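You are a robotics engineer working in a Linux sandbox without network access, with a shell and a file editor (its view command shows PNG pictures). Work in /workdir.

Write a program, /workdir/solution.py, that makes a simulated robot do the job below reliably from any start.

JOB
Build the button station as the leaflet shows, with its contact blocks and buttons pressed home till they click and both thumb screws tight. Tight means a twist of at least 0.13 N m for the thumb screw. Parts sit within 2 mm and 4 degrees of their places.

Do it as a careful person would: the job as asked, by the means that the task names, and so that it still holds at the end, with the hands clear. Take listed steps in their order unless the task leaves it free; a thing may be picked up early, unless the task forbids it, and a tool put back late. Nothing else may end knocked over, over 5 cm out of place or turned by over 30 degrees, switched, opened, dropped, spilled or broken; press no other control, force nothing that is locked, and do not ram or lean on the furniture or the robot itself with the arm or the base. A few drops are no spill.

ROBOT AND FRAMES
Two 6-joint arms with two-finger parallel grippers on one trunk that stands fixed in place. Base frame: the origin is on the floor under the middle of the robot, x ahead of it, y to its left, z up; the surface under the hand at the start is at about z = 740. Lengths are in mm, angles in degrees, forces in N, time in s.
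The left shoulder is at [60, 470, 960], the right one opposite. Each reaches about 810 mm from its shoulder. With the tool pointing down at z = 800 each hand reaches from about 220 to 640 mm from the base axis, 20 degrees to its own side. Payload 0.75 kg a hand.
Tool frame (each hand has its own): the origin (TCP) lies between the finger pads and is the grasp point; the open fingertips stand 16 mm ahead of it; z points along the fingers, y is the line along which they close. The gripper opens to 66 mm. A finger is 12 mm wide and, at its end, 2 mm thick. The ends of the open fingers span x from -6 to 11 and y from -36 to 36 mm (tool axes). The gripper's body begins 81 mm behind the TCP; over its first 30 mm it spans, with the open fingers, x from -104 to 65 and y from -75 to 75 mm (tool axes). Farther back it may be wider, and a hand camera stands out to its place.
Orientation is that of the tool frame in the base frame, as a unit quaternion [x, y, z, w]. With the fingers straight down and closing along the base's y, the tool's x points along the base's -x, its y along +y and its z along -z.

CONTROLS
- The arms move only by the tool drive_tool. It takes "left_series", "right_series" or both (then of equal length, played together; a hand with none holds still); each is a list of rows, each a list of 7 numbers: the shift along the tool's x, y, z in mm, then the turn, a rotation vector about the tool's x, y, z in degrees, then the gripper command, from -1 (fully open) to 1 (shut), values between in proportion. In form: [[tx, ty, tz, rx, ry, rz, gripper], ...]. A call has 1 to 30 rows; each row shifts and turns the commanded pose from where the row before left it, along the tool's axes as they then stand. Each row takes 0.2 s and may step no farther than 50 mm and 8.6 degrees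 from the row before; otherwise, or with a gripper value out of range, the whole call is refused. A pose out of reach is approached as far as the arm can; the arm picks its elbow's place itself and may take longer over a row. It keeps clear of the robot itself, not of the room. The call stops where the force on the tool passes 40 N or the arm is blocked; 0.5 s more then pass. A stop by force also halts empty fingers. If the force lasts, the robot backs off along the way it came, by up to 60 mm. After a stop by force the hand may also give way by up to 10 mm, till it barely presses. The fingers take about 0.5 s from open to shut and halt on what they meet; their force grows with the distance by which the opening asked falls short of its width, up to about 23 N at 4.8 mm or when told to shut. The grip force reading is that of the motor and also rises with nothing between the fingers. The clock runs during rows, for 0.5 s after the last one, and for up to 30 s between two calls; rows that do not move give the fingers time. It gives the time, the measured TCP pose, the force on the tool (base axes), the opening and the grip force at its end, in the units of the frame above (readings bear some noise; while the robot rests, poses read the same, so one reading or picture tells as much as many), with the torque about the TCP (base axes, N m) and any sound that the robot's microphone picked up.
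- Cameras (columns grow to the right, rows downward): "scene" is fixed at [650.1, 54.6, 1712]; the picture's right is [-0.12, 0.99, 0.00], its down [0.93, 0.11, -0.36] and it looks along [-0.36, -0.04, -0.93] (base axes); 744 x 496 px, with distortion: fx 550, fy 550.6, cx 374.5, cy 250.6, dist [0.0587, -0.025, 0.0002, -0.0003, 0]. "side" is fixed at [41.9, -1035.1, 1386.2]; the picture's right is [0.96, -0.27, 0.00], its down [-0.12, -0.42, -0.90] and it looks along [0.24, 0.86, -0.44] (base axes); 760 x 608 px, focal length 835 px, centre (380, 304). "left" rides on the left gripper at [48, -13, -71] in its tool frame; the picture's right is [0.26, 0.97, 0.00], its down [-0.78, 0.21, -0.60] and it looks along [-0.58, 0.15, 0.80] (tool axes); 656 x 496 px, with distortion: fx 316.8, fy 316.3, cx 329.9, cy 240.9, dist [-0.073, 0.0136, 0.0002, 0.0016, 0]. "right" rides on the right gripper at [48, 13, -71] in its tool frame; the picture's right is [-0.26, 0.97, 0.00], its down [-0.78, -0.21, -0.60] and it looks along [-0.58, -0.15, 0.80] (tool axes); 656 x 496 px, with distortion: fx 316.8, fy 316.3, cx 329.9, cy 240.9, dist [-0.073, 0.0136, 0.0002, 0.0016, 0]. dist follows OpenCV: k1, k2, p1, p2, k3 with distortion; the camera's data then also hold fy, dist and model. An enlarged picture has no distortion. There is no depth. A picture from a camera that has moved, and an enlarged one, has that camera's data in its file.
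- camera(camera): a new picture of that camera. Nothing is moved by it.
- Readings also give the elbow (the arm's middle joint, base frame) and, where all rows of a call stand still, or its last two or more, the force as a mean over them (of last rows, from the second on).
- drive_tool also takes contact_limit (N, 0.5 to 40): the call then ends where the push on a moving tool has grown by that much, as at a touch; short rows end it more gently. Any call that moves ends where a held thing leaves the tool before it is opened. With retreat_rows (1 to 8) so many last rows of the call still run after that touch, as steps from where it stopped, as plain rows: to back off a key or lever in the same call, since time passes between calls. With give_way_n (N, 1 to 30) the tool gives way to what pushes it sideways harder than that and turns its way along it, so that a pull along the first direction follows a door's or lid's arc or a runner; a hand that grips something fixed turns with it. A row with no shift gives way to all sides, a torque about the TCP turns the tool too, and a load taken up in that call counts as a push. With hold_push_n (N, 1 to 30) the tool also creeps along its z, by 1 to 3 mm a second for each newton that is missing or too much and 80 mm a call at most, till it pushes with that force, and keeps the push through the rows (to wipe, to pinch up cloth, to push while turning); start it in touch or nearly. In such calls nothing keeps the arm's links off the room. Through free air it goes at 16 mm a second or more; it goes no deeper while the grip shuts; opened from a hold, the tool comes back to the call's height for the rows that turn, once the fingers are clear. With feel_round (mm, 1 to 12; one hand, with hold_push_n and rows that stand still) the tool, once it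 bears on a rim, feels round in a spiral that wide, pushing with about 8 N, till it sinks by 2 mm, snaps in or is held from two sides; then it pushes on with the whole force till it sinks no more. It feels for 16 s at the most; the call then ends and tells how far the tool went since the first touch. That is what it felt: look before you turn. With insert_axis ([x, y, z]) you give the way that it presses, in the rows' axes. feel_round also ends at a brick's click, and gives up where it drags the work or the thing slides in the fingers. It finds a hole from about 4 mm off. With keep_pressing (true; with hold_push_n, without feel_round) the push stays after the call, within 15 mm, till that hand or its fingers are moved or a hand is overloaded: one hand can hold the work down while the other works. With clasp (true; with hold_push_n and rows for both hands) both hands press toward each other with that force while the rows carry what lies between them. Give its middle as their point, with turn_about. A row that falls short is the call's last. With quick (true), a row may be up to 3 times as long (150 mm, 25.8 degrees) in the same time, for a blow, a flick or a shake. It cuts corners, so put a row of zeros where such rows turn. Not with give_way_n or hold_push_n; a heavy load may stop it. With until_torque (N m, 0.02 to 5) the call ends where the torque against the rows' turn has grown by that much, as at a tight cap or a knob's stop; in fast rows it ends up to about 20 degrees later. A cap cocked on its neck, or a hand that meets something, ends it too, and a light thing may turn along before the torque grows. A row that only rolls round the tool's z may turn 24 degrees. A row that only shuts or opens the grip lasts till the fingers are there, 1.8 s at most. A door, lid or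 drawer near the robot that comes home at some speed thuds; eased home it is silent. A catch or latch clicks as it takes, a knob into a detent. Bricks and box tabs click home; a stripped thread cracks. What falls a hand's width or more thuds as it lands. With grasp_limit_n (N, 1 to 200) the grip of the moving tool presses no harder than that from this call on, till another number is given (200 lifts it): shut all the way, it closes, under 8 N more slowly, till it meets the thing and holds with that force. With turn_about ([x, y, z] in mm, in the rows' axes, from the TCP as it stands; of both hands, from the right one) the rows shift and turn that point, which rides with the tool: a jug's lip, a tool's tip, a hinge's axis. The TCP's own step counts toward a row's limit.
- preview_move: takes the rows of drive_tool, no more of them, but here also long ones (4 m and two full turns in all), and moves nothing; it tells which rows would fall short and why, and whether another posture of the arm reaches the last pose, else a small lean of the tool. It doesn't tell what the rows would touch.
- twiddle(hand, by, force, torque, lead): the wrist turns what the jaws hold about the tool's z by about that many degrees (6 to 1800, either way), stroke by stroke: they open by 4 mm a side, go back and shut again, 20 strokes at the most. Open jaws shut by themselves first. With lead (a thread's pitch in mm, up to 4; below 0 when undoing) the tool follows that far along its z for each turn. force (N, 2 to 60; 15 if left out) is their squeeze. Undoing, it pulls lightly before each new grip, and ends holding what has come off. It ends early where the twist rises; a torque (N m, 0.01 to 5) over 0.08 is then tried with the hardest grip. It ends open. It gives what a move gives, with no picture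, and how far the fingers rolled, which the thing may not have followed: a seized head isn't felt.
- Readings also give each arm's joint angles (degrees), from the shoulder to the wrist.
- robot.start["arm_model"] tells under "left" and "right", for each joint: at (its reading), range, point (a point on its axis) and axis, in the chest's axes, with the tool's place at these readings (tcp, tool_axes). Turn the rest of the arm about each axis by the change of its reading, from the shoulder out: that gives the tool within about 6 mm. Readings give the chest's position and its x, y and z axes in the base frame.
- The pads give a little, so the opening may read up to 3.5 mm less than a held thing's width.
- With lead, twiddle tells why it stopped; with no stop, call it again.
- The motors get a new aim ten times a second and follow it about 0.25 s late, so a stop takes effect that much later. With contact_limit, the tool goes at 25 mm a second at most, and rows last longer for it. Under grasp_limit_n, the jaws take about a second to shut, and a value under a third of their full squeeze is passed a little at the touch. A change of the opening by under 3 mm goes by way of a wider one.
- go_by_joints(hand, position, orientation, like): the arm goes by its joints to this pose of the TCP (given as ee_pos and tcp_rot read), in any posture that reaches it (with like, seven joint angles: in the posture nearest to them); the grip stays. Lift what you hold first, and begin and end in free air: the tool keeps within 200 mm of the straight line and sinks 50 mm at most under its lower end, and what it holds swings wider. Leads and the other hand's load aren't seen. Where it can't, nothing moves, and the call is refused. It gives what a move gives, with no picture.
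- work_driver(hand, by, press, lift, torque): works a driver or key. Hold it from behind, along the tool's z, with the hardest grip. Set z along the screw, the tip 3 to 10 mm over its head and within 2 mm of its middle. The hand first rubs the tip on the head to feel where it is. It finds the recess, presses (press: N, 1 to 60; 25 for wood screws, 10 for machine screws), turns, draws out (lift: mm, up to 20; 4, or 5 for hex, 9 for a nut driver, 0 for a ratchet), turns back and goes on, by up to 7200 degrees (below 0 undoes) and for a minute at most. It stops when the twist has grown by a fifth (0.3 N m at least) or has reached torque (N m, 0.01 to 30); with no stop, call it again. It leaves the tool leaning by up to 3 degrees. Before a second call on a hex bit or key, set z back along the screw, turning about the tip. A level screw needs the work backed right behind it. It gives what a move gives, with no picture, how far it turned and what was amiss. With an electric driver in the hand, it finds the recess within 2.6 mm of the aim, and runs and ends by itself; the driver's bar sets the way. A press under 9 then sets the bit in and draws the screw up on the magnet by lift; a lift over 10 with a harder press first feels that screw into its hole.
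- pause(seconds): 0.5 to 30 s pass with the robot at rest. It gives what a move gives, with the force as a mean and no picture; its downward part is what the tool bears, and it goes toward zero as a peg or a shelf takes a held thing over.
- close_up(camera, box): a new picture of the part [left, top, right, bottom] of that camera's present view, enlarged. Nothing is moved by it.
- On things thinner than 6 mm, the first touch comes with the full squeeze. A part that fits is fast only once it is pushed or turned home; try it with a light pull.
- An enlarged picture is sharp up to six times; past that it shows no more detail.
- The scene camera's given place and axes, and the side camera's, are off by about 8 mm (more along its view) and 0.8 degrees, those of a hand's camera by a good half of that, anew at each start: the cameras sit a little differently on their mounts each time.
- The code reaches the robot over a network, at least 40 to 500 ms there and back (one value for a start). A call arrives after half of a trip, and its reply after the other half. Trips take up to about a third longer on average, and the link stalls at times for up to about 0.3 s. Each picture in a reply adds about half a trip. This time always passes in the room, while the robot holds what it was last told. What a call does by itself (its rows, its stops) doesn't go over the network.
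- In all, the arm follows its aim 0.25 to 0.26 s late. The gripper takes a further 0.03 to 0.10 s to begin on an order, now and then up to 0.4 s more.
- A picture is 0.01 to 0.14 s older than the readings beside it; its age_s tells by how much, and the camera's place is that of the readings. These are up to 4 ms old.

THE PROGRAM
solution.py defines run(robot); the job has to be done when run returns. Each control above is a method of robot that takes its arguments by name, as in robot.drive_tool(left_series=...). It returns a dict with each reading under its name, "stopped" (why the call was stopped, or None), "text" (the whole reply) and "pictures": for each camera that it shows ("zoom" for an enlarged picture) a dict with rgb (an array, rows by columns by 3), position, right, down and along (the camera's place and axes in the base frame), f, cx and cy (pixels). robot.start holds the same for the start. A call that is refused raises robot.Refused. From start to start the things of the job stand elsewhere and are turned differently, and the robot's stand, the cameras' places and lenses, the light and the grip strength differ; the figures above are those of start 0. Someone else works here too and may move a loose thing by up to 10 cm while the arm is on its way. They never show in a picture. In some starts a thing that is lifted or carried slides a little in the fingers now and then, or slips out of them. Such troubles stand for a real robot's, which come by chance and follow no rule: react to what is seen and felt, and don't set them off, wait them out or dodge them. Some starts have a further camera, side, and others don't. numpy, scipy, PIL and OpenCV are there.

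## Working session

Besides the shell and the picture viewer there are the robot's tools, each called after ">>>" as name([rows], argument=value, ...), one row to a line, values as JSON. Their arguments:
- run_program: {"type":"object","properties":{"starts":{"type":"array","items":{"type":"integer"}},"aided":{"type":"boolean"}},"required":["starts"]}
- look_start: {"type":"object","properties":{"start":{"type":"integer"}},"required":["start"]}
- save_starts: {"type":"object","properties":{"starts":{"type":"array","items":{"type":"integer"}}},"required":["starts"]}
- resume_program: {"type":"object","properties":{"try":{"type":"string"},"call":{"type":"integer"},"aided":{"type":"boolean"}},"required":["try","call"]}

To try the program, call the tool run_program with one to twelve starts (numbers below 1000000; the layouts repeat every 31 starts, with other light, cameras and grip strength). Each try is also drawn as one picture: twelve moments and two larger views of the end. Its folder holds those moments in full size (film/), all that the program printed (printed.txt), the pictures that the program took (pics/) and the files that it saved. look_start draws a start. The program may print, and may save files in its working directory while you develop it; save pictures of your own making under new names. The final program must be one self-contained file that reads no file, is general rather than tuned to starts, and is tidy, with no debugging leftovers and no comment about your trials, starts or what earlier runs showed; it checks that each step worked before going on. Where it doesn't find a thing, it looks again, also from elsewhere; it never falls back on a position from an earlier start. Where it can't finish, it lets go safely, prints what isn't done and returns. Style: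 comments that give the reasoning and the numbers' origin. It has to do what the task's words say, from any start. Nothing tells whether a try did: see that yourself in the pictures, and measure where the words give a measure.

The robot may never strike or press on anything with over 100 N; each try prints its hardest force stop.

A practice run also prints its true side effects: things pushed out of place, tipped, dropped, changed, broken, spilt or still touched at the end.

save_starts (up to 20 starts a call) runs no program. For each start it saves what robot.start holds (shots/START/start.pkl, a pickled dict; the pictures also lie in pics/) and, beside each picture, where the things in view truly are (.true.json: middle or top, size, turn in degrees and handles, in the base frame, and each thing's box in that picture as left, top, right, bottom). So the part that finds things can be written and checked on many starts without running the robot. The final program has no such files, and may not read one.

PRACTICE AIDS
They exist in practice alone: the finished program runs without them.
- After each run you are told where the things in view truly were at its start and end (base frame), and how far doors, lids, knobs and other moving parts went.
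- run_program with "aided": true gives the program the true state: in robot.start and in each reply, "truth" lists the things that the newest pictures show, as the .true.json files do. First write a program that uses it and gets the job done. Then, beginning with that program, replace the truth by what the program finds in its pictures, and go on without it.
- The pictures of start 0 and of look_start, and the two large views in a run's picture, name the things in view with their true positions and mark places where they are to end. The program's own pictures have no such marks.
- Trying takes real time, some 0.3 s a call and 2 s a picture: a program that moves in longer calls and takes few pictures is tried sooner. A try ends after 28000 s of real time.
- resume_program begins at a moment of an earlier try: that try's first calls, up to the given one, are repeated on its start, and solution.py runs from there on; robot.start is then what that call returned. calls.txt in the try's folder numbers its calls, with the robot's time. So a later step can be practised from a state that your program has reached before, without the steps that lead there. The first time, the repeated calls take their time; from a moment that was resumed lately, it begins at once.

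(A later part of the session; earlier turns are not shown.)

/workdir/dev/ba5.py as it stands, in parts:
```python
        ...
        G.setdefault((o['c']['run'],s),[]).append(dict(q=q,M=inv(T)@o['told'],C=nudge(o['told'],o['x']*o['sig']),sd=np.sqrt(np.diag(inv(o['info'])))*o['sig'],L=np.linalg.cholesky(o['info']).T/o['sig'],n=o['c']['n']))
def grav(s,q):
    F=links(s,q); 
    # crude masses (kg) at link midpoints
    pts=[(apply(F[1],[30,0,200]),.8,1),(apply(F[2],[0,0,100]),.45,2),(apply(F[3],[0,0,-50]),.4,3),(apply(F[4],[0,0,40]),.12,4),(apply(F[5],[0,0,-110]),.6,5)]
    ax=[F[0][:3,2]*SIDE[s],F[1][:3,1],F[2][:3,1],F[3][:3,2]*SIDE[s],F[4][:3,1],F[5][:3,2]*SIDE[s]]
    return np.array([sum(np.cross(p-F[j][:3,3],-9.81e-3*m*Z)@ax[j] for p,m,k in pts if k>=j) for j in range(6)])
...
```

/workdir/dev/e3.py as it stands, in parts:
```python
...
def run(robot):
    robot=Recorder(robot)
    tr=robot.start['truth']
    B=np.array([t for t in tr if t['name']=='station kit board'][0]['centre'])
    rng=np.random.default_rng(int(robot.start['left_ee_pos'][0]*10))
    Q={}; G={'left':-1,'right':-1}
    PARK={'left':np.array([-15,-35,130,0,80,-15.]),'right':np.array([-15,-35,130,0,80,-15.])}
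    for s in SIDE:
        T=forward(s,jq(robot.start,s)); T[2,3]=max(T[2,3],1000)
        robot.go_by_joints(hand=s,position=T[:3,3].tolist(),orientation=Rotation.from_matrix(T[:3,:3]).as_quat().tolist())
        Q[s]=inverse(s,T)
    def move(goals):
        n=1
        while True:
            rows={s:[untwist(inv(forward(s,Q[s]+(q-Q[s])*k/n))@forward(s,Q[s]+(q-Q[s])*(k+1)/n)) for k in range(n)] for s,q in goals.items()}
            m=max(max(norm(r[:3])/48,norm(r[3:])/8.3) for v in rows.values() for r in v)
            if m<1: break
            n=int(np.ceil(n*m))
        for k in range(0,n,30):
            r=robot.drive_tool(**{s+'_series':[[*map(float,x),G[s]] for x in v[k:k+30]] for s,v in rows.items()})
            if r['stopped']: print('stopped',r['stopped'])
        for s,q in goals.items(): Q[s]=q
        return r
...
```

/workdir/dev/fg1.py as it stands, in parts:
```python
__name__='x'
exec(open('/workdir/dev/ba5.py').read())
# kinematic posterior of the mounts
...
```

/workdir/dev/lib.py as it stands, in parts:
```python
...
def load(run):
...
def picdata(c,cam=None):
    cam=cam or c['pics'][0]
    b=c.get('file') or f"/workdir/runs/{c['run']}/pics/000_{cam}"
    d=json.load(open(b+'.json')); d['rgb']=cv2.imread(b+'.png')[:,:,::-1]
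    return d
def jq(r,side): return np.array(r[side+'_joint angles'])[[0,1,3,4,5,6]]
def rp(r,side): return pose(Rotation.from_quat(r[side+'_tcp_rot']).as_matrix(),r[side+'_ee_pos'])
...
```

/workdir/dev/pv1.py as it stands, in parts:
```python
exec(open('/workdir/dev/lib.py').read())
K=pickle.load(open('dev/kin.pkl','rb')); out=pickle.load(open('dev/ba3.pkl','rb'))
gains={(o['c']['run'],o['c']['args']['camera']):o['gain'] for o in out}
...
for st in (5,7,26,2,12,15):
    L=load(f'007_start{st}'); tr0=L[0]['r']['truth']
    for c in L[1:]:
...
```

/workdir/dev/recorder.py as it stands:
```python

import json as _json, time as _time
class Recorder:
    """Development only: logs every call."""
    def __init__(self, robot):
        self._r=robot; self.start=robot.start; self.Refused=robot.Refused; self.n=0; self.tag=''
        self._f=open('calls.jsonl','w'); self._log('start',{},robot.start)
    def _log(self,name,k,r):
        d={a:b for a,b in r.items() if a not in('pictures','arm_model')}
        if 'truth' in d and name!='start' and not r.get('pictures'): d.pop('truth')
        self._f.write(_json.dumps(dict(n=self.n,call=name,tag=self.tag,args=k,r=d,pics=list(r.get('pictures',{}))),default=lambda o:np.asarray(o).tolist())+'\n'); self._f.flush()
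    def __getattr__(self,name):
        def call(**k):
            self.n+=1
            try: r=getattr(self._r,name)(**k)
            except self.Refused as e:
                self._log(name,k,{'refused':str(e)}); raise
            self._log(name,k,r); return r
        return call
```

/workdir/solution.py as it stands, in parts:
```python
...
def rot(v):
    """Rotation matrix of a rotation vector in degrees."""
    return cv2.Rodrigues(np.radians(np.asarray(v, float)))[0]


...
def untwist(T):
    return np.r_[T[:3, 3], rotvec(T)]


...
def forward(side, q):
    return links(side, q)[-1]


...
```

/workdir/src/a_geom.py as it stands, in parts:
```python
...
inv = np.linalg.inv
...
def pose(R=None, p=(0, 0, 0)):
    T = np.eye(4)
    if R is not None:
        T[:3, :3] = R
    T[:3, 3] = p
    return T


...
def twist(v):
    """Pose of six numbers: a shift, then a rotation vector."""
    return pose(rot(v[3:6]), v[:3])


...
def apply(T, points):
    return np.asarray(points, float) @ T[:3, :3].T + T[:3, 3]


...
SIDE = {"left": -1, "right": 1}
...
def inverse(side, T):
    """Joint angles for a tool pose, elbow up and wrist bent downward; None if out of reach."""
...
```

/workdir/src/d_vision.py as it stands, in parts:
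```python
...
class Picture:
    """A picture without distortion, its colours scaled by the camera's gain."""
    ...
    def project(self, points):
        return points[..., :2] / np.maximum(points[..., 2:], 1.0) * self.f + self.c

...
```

View /workdir/view/a.png

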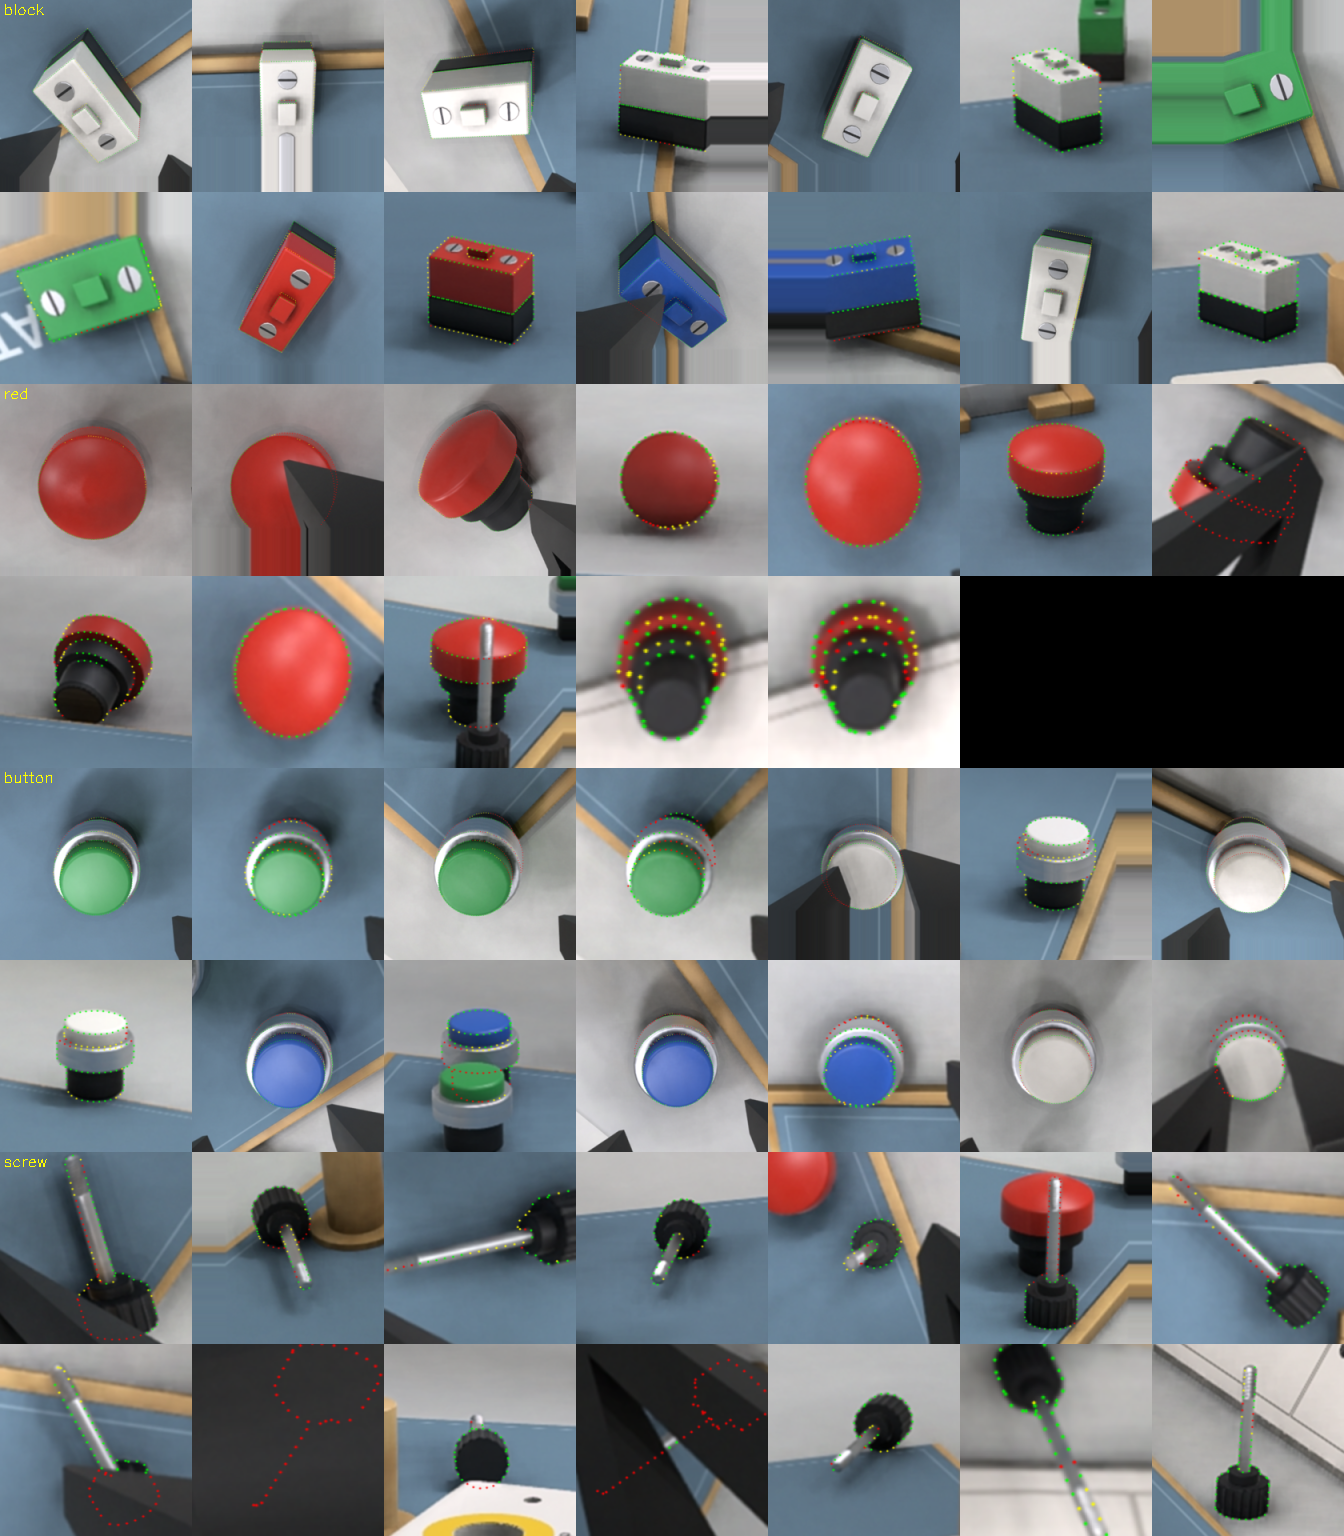

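```bash
cd /workdir; export OMP_NUM_THREADS=1; cat > dev/stat.py <<'E'
exec(open('/workdir/dev/lib.py').read())
TR={}
for s in range(31):
    T={}
    for f in glob.glob(f'shots/{s}/**/*.true.json',recursive=True)+glob.glob(f'shots/{s}/*.true.json'):
        j=json.load(open(f)); j=j if isinstance(j,list) else j.get('things',j)
        for t in j: T[t['name'],tuple(t['centre'])]=t
    TR[s]=list(T.values())
    B=[t for t in T.values() if 'board' in t['name']][0]['centre']; C=[t for t in T.values() if 'cover' in t['name']][0]
    ab=lambda n: n[0]+('K' if 'block' in n else 'B' if 'button' in n else 'S')
    print(s,f"B{B[0]:.0f},{B[1]:.0f} C{C['centre'][0]-B[0]:+.0f},{C['centre'][1]-B[1]:+.0f}/{C['yaw']:.0f}",' '.join(f"{ab(t['name'])}{t['centre'][0]:.0f},{t['centre'][1]:.0f}"+(f"/{t['tilt']:.0f}" if t['tilt']>2 else '') for t in sorted(T.values(),key=lambda t:ab(t['name'])[::-1]) if 'station' not in t['name'] and 'leaflet' not in t['name']))
pickle.dump(TR,open('dev/truth.pkl','wb'))
E
python dev/stat.py
```

```text
0 B405,-30 C+75,+0/-90 bB517,-255 gB306,-263 rB403,-257 wB465,-303 bK447,268 gK289,313 rK511,204 wK292,372 tS415,-48/90 tS601,57/90
1 B505,20 C+80,-12/-112 bB303,-281/180 gB400,-155 rB490,-264 wB563,-249 bK382,165 gK517,239 rK389,-28 wK405,276 tS630,171/90 tS612,-205/90
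2 B505,70 C+75,+0/-90 bB515,-89 gB385,-241 rB398,-155 wB527,-247 bK533,389 gK344,144/90 rK547,244 wK424,381 tS608,275/90 tS380,-114/180
3 B455,-30 C+75,+0/-90 bB471,-224 gB398,-257 rB395,-183 wB592,-283 bK610,67/21 gK293,-107 rK523,182 wK303,302 tS418,130/90 tS339,-235/90
4 B455,-80 C+75,+0/-90 bB318,-302 gB378,-394 rB392,-478 wB289,-115 bK589,-48 gK319,303 rK547,130 wK297,178/19 tS444,313/80 tS568,-367/80
5 B455,20 C+67,+18/100 bB591,-227 gB299,-378/74 rB390,-178 wB531,-111 bK317,375/90 gK451,378 rK293,274/90 wK409,290 tS556,319/90 tS623,81/90
6 B455,20 C+75,+0/-90 bB353,-272 gB457,24 rB377,-165 wB569,-267 bK428,395 gK306,173/27 rK282,50/90 wK278,231/90 tS528,286/90 tS462,-19/90
7 B455,-30 C+52,+23/-80 bB546,-319 gB533,-271 rB490,-375/71 wB331,-212 bK385,280 gK333,273 rK518,346 wK325,14 tS600,64/92 tS401,-469/90
8 B455,20 C+70,+17/-101 bB415,-293 gB401,-352 rB519,-184 wB486,-116 bK520,205 gK336,149 rK422,321 wK363,272 tS263,22/80 tS501,-285/90
9 B455,-130 C+94,-23/107 bB457,-196 gB247,-317/180 rB334,-260 wB286,-17 bK560,164 gK355,127 rK310,229/90 wK404,116 tS528,14/90 tS462,-527/80
10 B455,120 C+75,+0/-90 bB391,-213 gB332,-81 rB387,-147 wB465,103 bK433,308 gK594,200 rK456,205 wK360,432 tS466,40/90 tS320,69/94
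11 B455,-80 C+75,+0/-90 bB589,-285 gB500,-389 rB437,-513/71 wB309,-423 bK629,76/90 gK553,134 rK332,193 wK388,142 tS290,74/180 tS573,-340/90
12 B455,20 C+45,-2/-100 bB587,-242 gB251,-102/180 rB467,-400/71 wB384,-184 bK504,248 gK610,74/20 rK417,266 wK317,37 tS653,-184/90 tS532,-233/90
13 B505,70 C+52,-12/-74 bB384,-129 gB375,102 rB386,-227 wB580,-157 bK422,367 gK334,-2/90 rK385,300 wK667,72/90 tS631,209/90 tS388,59/90
14 B455,20 C+55,-23/88 bB256,-146/180 gB320,-273 rB525,-249 wB591,-208 bK513,237 gK445,325 rK349,269 wK336,-20 tS418,384/80 tS308,-361/90
15 B405,70 C+38,-1/88 bB607,4/180 gB368,-331/74 rB295,-304 wB436,-297 bK456,430 gK278,244 rK280,351 wK487,313 tS347,311/90 tS564,108/180
16 B455,-30 C+75,+0/-90 bB364,-428 gB656,-291/180 rB395,-257 wB303,-238 bK498,221 gK485,123 rK484,168 wK303,333 tS458,236/90 tS384,-322/90
17 B455,20 C+75,+0/-90 bB335,-361/180 gB432,-262 rB344,-247 wB556,-262 bK401,321 gK385,243 rK554,284 wK295,-68/90 tS593,-111/94 tS431,-373/80
18 B455,-130 C+23,+44/-89 bB583,-212 gB317,-397 rB303,-343 wB493,-441 bK357,89 gK562,91 rK378,264 wK405,154 tS337,48/180 tS328,-525/80
19 B455,70 C+75,+0/-90 bB292,-242 gB431,-218 rB383,-320 wB482,-194 bK559,369 gK467,448 rK279,201 wK331,145 tS420,325/90 tS538,-199/90
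20 B505,20 C+83,+20/109 bB473,-225 gB313,-217/180 rB459,-290 wB463,-372 bK333,140/90 gK593,252 rK422,422 wK615,361 tS526,288/90 tS606,-274/92
21 B455,70 C+75,+0/-90 bB319,-96 gB334,-214 rB500,-214 wB526,-89 bK467,92 gK566,355 rK535,295 wK286,234 tS455,336/90 tS586,-20/90
22 B455,70 C+75,+0/-90 bB512,-117 gB575,-150 rB516,-183 wB366,-249 bK550,379 gK318,158 rK283,232/90 wK356,322 tS500,253/90 tS452,98/90
23 B455,120 C+91,+15/77 bB295,-79 gB536,-180 rB326,-177 wB518,-126 bK300,304/19 gK300,128/19 rK286,224/90 wK430,307 tS358,334/90 tS403,-29/90
24 B455,-130 C+75,+0/-90 bB323,-434 gB571,-375 rB323,-277 wB459,-316 bK422,168 gK529,228 rK614,72/17 wK617,-110/90 tS457,-78/90 tS365,-328/90
25 B455,-80 C+25,+35/91 bB515,-216 gB332,-23 rB496,-292 wB652,-326/180 bK291,185/90 gK438,232 rK503,230 wK472,159 tS319,41/73 tS536,-60/90
26 B455,-180 C+75,+0/-90 bB297,-455 gB482,-366 rB655,-218/163 wB256,-268/180 bK320,-164 gK439,113 rK340,171/90 wK528,129 tS477,-146/90 tS331,-341/90
27 B455,120 C+75,+0/-90 bB498,-258/180 gB285,-20 rB328,-146 wB476,-35 bK438,414 gK425,301 rK618,146 wK316,453/20 tS316,294/90 tS397,-38/90
28 B455,20 C+75,+0/-90 bB458,-76 gB406,-199 rB289,-193/71 wB292,-59 bK593,259 gK519,260 rK438,326 wK278,249 tS504,331/90 tS326,-294/90
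29 B455,20 C+103,-15/-80 bB451,56 gB332,-367 rB444,-332 wB258,-276/180 bK585,196 gK422,265 rK469,190 wK510,352/23 tS265,-51/180 tS451,-223/90
30 B455,120 C+39,+6/82 bB320,92 gB582,44 rB431,-236 wB453,-177 bK438,434 gK302,141/21 rK585,147 wK399,342 tS492,417/90 tS567,-163/90
```

```bash
cd /workdir; export OMP_NUM_THREADS=1; cat > dev/tr1.py <<'E'
exec(open('/workdir/dev/lib.py').read())
K=pickle.load(open('dev/kin.pkl','rb'))
__name__='x'
src=open('dev/ba5.py').read(); exec(src[src.index('def grav'):src.index('def fit')])
R=[]
for st in (7,26,2,12,15):
    L=load(f'007_start{st}'); C={}; prev={}; lastcall=None
    for c in L[1:]:
        a=c['args']
        if c['call']=='go_by_joints': C[a['hand']]=pose(Rotation.from_quat(a['orientation']).as_matrix(),a['position'])
        if c['call']=='drive_tool':
            for s in SIDE:
                for row in a.get(s+'_series',[]):
                    prev[s]=inverse(s,C[s]); C[s]=C[s]@twist(np.array(row))
        if c['call']=='camera' and a['camera'] in SIDE:
            s=a['camera']; d=picdata(c); told=pose(Rotation.from_matrix(np.column_stack([d['right'],d['down'],d['along']])).as_matrix(),d['position'])
            qc=inverse(s,C[s]); qt=inverse(s,told@inv(K[c['run'],s]['M0'])); qr=inverse(s,rp(c['read'],s))
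            R.append(dict(st=st,s=s,qc=qc,qt=qt,qr=qr,dq=qc-prev[s],pause=lastcall=='pause',g=grav(s,qt),f=c['read'][s+'_force']))
        lastcall=c['call']
A=lambda k,m=lambda r:True: np.array([r[k] for r in R if m(r)])
for p in (0,1):
  for s in SIDE:
    m=lambda r:r['pause']==p and r['s']==s
    d=A('qr',m)-A('qt',m); print(p,s,len(d),d.mean(0),d.std(0),[round(np.corrcoef(d[:,j],np.sign(A('dq',m)[:,j]))[0,1],2) for j in range(6)])
for j in range(6):
  for st in (7,26,2,12,15):
    o=''
    for s in SIDE:
        m=lambda r:r['st']==st and r['s']==s and abs(r['dq'][j])>.7
        e=(A('qt',m)-A('qc',m))[:,j]; M=np.c_[np.ones(len(e)),np.sign(A('dq',m)[:,j]),A('g',m)[:,j]-(A('g')[:,j].mean())]
        w=np.linalg.solve(M.T@M+np.eye(3)*1e-3,M.T@e); o+=f' | {w} {(e-M@w).std():.2f} n{len(e)}'
    print(j,st,o)
print(A('g').mean(0),A('g').std(0))
E
python dev/tr1.py
```

```text
0 left 48 [-0.01  0.02  0.02 -0.03 -0.08  0.05] [0.05 0.07 0.12 0.11 0.13 0.11] [np.float64(0.22), np.float64(-0.35), np.float64(-0.18), np.float64(-0.45), np.float64(-0.36), np.float64(-0.22)]
0 right 50 [ 0.05 -0.11  0.13 -0.02 -0.06  0.07] [0.06 0.21 0.43 0.12 0.26 0.13] [np.float64(0.26), np.float64(0.02), np.float64(-0.2), np.float64(-0.51), np.float64(-0.38), np.float64(-0.14)]
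1 left 89 [-0.    0.02  0.01 -0.05 -0.05  0.05] [0.03 0.06 0.11 0.08 0.1  0.1 ] [np.float64(0.23), np.float64(-0.1), np.float64(-0.12), np.float64(0.1), np.float64(-0.07), np.float64(0.08)]
1 right 90 [ 0.04 -0.07  0.09 -0.02 -0.04  0.09] [0.07 0.13 0.24 0.08 0.14 0.12] [np.float64(0.12), np.float64(0.08), np.float64(0.01), np.float64(0.09), np.float64(-0.05), np.float64(-0.05)]
0 7  | [0.01 0.02 0.  ] 0.14 n21 | [0.06 0.02 0.  ] 0.13 n21
0 26  | [0.01 0.11 0.  ] 0.14 n13 | [-0.05 -0.03  0.  ] 0.16 n20
0 2  | [0.11 0.05 0.  ] 0.14 n21 | [0.04 0.06 0.  ] 0.14 n19
0 12  | [0.08 0.04 0.  ] 0.13 n25 | [0.01 0.05 0.  ] 0.11 n21
0 15  | [-0.03  0.01  0.  ] 0.27 n25 | [ 0.01 -0.02  0.  ] 0.17 n22
1 7  | [ 0.96 -0.76  0.07] 0.22 n23 | [ 0.86 -0.76  0.09] 0.15 n25
1 26  | [ 1.08 -0.74 -0.02] 0.16 n17 | [ 1.16 -0.65  0.1 ] 0.16 n23
1 2  | [ 0.83 -0.68  0.03] 0.22 n19 | [ 1.25 -0.68 -0.02] 0.19 n21
1 12  | [ 0.98 -0.82  0.18] 0.19 n26 | [ 1.15 -0.62 -0.09] 0.22 n25
1 15  | [ 0.84 -0.56  0.05] 0.36 n23 | [ 1.65 -0.83  0.47] 0.73 n21
2 7  | [ 0.55 -0.44  0.12] 0.33 n26 | [ 0.72 -0.48  0.08] 0.28 n26
2 26  | [ 0.94 -0.51 -0.85] 0.30 n19 | [ 0.25 -0.37 -0.15] 0.21 n23
2 2  | [ 0.66 -0.43  0.24] 0.33 n22 | [ 0.29 -0.38  0.27] 0.29 n25
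2 12  | [ 0.32 -0.41 -0.46] 0.31 n26 | [ 0.24 -0.44  0.29] 0.34 n25
2 15  | [ 0.57 -0.39  0.44] 0.58 n24 | [-0.63 -0.22 -1.49] 1.97 n22
3 7  | [ 0.08 -0.24  0.75] 0.15 n21 | [ 0.06 -0.15  0.88] 0.13 n23
3 26  | [-0.05 -0.13  0.59] 0.10 n17 | [-0.1  -0.17  0.46] 0.13 n21
3 2  | [ 0.03 -0.19  0.5 ] 0.15 n27 | [-0.1  -0.16  0.48] 0.09 n19
3 12  | [-0.06 -0.17  1.02] 0.14 n22 | [-0.03 -0.23  0.54] 0.08 n22
3 15  | [ 0.13 -0.14  0.71] 0.20 n17 | [ 0.05 -0.17  1.14] 0.20 n20
4 7  | [-0.08 -0.32  0.01] 0.24 n21 | [-0.09 -0.21  0.25] 0.23 n25
4 26  | [-0.14 -0.15  1.46] 0.21 n19 | [-0.17 -0.07  2.39] 0.25 n22
4 2  | [-0.05 -0.14  1.78] 0.21 n22 | [ 0.01 -0.19  0.67] 0.21 n21
4 12  | [ 0.18 -0.15  1.  ] 0.26 n25 | [ 0.12 -0.18  0.66] 0.24 n24
4 15  | [ 0.02 -0.26  1.81] 0.33 n24 | [ 0.42 -0.1  -9.19] 0.99 n22
5 7  | [-0.08 -0.17 -0.  ] 0.16 n27 | [-0.09 -0.17 -0.  ] 0.18 n27
5 26  | [ 0.07 -0.09  0.  ] 0.24 n25 | [-0.14 -0.2   0.  ] 0.26 n27
5 2  | [-0.02 -0.12 -0.  ] 0.19 n27 | [-0.02 -0.16  0.  ] 0.17 n28
5 12  | [ 0.01 -0.18 -0.  ] 0.21 n28 | [-0.09 -0.16 -0.  ] 0.20 n28
5 15  | [-0.27 -0.16 -0.  ] 0.32 n27 | [ 0.06 -0.12 -0.  ] 0.37 n28
[ 0.    7.3   3.1  -0.01 -0.04 -0.  ] [0.   1.45 0.36 0.1  0.1  0.  ]
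```

```bash
cd /workdir; cat > dev/mk.sh <<'E'
#!/bin/bash
# usage: mk.sh extra-files...   (concatenates src and the given development files into solution.py)
cd /workdir; cat src/[a-z]_*.py "$@" > solution.py; python -m py_compile solution.py && wc -l solution.py
E
chmod +x dev/mk.sh; cat > dev/e4.py <<'E'

def down(p,yaw=0,tilt=(0,0)):
    return pose(rot([*tilt,0])@rot([0,0,yaw])@np.diag([-1.,1,-1]),p)
def run(robot):
    robot=Recorder(robot); Q={}
    for s,p in (('left',[400,120,900]),('right',[380,-300,900])):
        T=down(p); robot.go_by_joints(hand=s,position=p,orientation=Rotation.from_matrix(T[:3,:3]).as_quat().tolist()); Q[s]=inverse(s,T)
    def step(dq,n=1):
        k={}
        for s in SIDE:
            rows=[]
            for _ in range(n):
                rows.append([*map(float,untwist(inv(forward(s,Q[s]))@forward(s,Q[s]+dq/n))),-1]); Q[s]=Q[s]+dq/n
            k[s+'_series']=rows
        robot.drive_tool(**k)
    w=np.array([.6,-1,.8,.6,.6,.6])
    step(w*3,3)
    for sg,n in ((1,8),(-1,22),(1,22)):
        for _ in range(n): step(w*.12*sg)
    robot.tag='single'
    for sg,n in ((-1,8),(1,8)):
        for _ in range(n): step(w*.4*sg); robot.pause(seconds=.5)
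E
dev/mk.sh dev/recorder.py dev/e4.py
```

```text
521 solution.py
```

>>> run_program(starts=[0])

```text
start 0: the program ran to its end; ended at 88 s after 87 calls; force stops 0; side effects: none; picture: runs/008_start0/film.png
truly, at the start (base frame, mm): station cover middle [480.0, -30.0, 767.0], turned -90.0 degrees; white contact block middle [292.0, 372.0, 755.0], turned 10.0 degrees; green contact block middle [289.0, 313.0, 755.0], turned -179.0 degrees; blue contact block middle [447.0, 268.0, 764.0], turned 100.0 degrees; red contact block middle [511.0, 204.0, 764.0], turned 135.0 degrees; white button middle [465.0, -303.0, 763.0], turned 114.0 degrees; green button middle [306.0, -263.0, 763.0], turned 178.0 degrees; blue button middle [517.0, -255.0, 763.0], turned -60.0 degrees; red button middle [403.0, -257.0, 767.0], turned 111.0 degrees; thumb screw middle [415.0, -48.0, 759.0], turned 90.0 degrees; thumb screw middle [601.0, 57.0, 750.0], turned -1.0 degrees; station base middle [345.0, -21.0, 760.0], turned -90.0 degrees; station kit board middle [405.0, -30.0, 767.0], turned -90.0 degrees
truly, at the end (base frame, mm): station cover middle [480.0, -30.0, 767.0], turned -90.0 degrees; white contact block middle [292.0, 372.0, 755.0], turned 10.0 degrees; green contact block middle [289.0, 313.0, 755.0], turned -179.0 degrees; blue contact block middle [447.0, 268.0, 764.0], turned 100.0 degrees; red contact block middle [511.0, 204.0, 764.0], turned 135.0 degrees; white button middle [465.0, -303.0, 763.0], turned 114.0 degrees; green button middle [306.0, -263.0, 763.0], turned 178.0 degrees; blue button middle [517.0, -255.0, 763.0], turned -60.0 degrees; red button middle [403.0, -257.0, 767.0], turned 111.0 degrees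; thumb screw middle [415.0, -48.0, 759.0], turned 90.0 degrees; thumb screw middle [601.0, 57.0, 750.0], turned -1.0 degrees; station base middle [345.0, -21.0, 760.0], turned -90.0 degrees; station kit board middle [405.0, -30.0, 767.0], turned -90.0 degrees; button station leaflet middle [708.0, -2.0, 873.0], turned -90.0 degrees
```

```bash
cd /workdir; export OMP_NUM_THREADS=1; python -c "import matplotlib; print(matplotlib.__version__)"; cat > dev/tr2.py <<'E'
exec(open('/workdir/dev/lib.py').read())
L=load(sys.argv[1]); C={}; D={s:[] for s in SIDE}
for c in L[1:]:
    a=c['args']
    if c['call']=='go_by_joints': C[a['hand']]=pose(Rotation.from_quat(a['orientation']).as_matrix(),a['position'])
    if c['call'] in('drive_tool','pause'):
        for s in SIDE:
            for row in a.get(s+'_series',[]): C[s]=C[s]@twist(np.array(row))
            D[s].append([inverse(s,C[s]),inverse(s,rp(c['r'],s)),jq(c['r'],s)])
im=np.full((900,1600,3),255,np.uint8)
for i,s in enumerate(SIDE):
    d=np.array(D[s]); d-=d[0,0]
    for j in range(6):
        for k,col in enumerate([(0,0,0),(0,0,255),(255,0,0)]):
            y=d[:,k,j]-d[:,0,j].mean()-(d[:,1,j]-d[:,0,j]).mean()*(k>0)
            cv2.polylines(im,[np.c_[i*800+np.arange(len(y))*780/len(y),j*150+75-y*45].astype(np.int32)],False,col,1,cv2.LINE_AA)
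cv2.imwrite('view/a.png',im)
E
python dev/tr2.py 008_start0
```

```text
Traceback (most recent call last):
  File "<string>", line 1, in <module>
    import matplotlib; print(matplotlib.__version__)
    ^^^^^^^^^^^^^^^^^
ModuleNotFoundError: No module named 'matplotlib'
```

View /workdir/view/a.png

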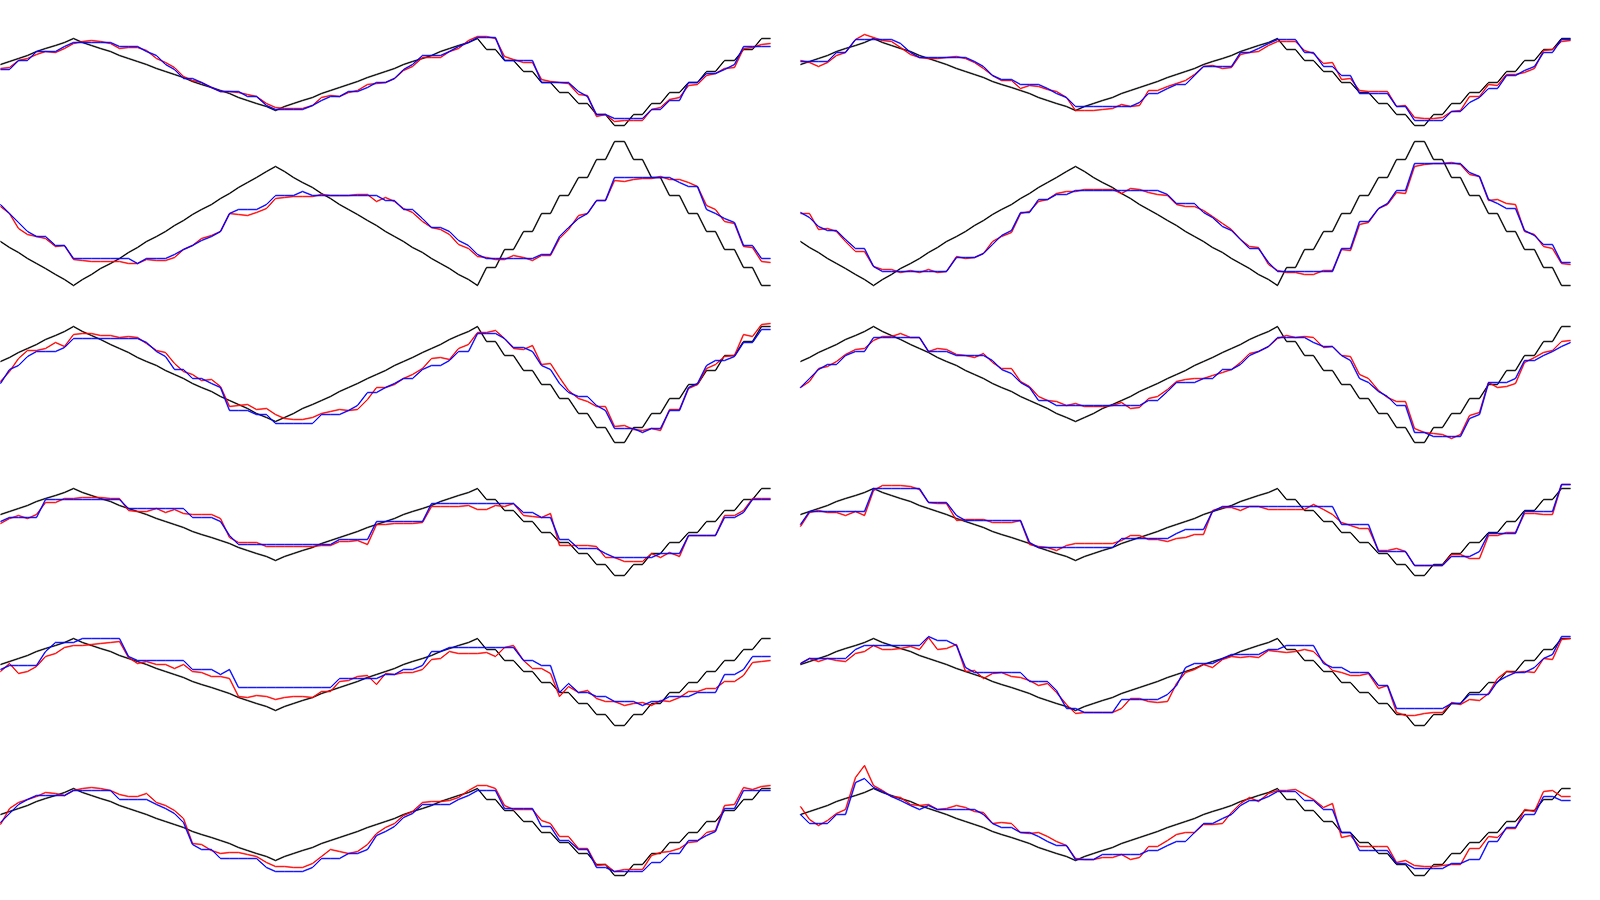

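```bash
cd /workdir; cat > dev/e5.py <<'E'

def down(p,yaw=0,tilt=(0,0)):
    return pose(rot([*tilt,0])@rot([0,0,yaw])@np.diag([-1.,1,-1]),p)
def run(robot):
    robot=Recorder(robot)
    B=np.array([t for t in robot.start['truth'] if t['name']=='station kit board'][0]['centre'])
    for s in SIDE:
        T=down([260,-560*SIDE[s],1080],-20*SIDE[s]); robot.go_by_joints(hand=s,position=T[:3,3].tolist(),orientation=Rotation.from_matrix(T[:3,:3]).as_quat().tolist())
    robot.tag='scene'; r=robot.camera(camera='scene'); p=Picture(r['pictures']['scene'])
    robot.tag='tile'
    for dx in(-100,115):
        for dy in(-360,-120,120,360):
            c=apply(inv(p.pose),[B[0]+dx,B[1]+dy,750]); h=p.f*150/c[2]*np.array([p.size[0]/p.size[1],1])
            uv=np.clip(p.project(c),h,p.size-h)
            robot.close_up(camera='scene',box=[int(v) for v in np.r_[uv-h,uv+h]])
E
dev/mk.sh dev/recorder.py dev/e5.py; export OMP_NUM_THREADS=1; python - <<'E'
import pickle
TR=pickle.load(open('dev/truth.pkl','rb'))
for s in range(31):
    B=[t for t in TR[s] if 'board' in t['name']][0]['centre']
    print([(t['centre'][0]-B[0],t['centre'][1]-B[1],t['centre'][1],t['yaw'],t['size'][1]) for t in TR[s] if 'leaflet' in t['name']],end=' ')
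E
```

```text
514 solution.py
[] [] [] [(310.0, 25.0, -5.0, -82.0, 193.0)] [] [(280.0, -26.0, -6.0, -91.0, 193.0)] [] [] [] [] [] [] [] [] [] [(308.0, 3.0, 73.0, -83.0, 193.0)] [] [] [] [] [] [(312.0, -25.0, 45.0, -84.0, 193.0)] [] [] [] [] [] [] [(298.0, -57.0, -37.0, -83.0, 193.0)] [(298.0, -34.0, -14.0, -85.0, 193.0)] [(301.0, 93.0, 213.0, -91.0, 193.0)] 
```

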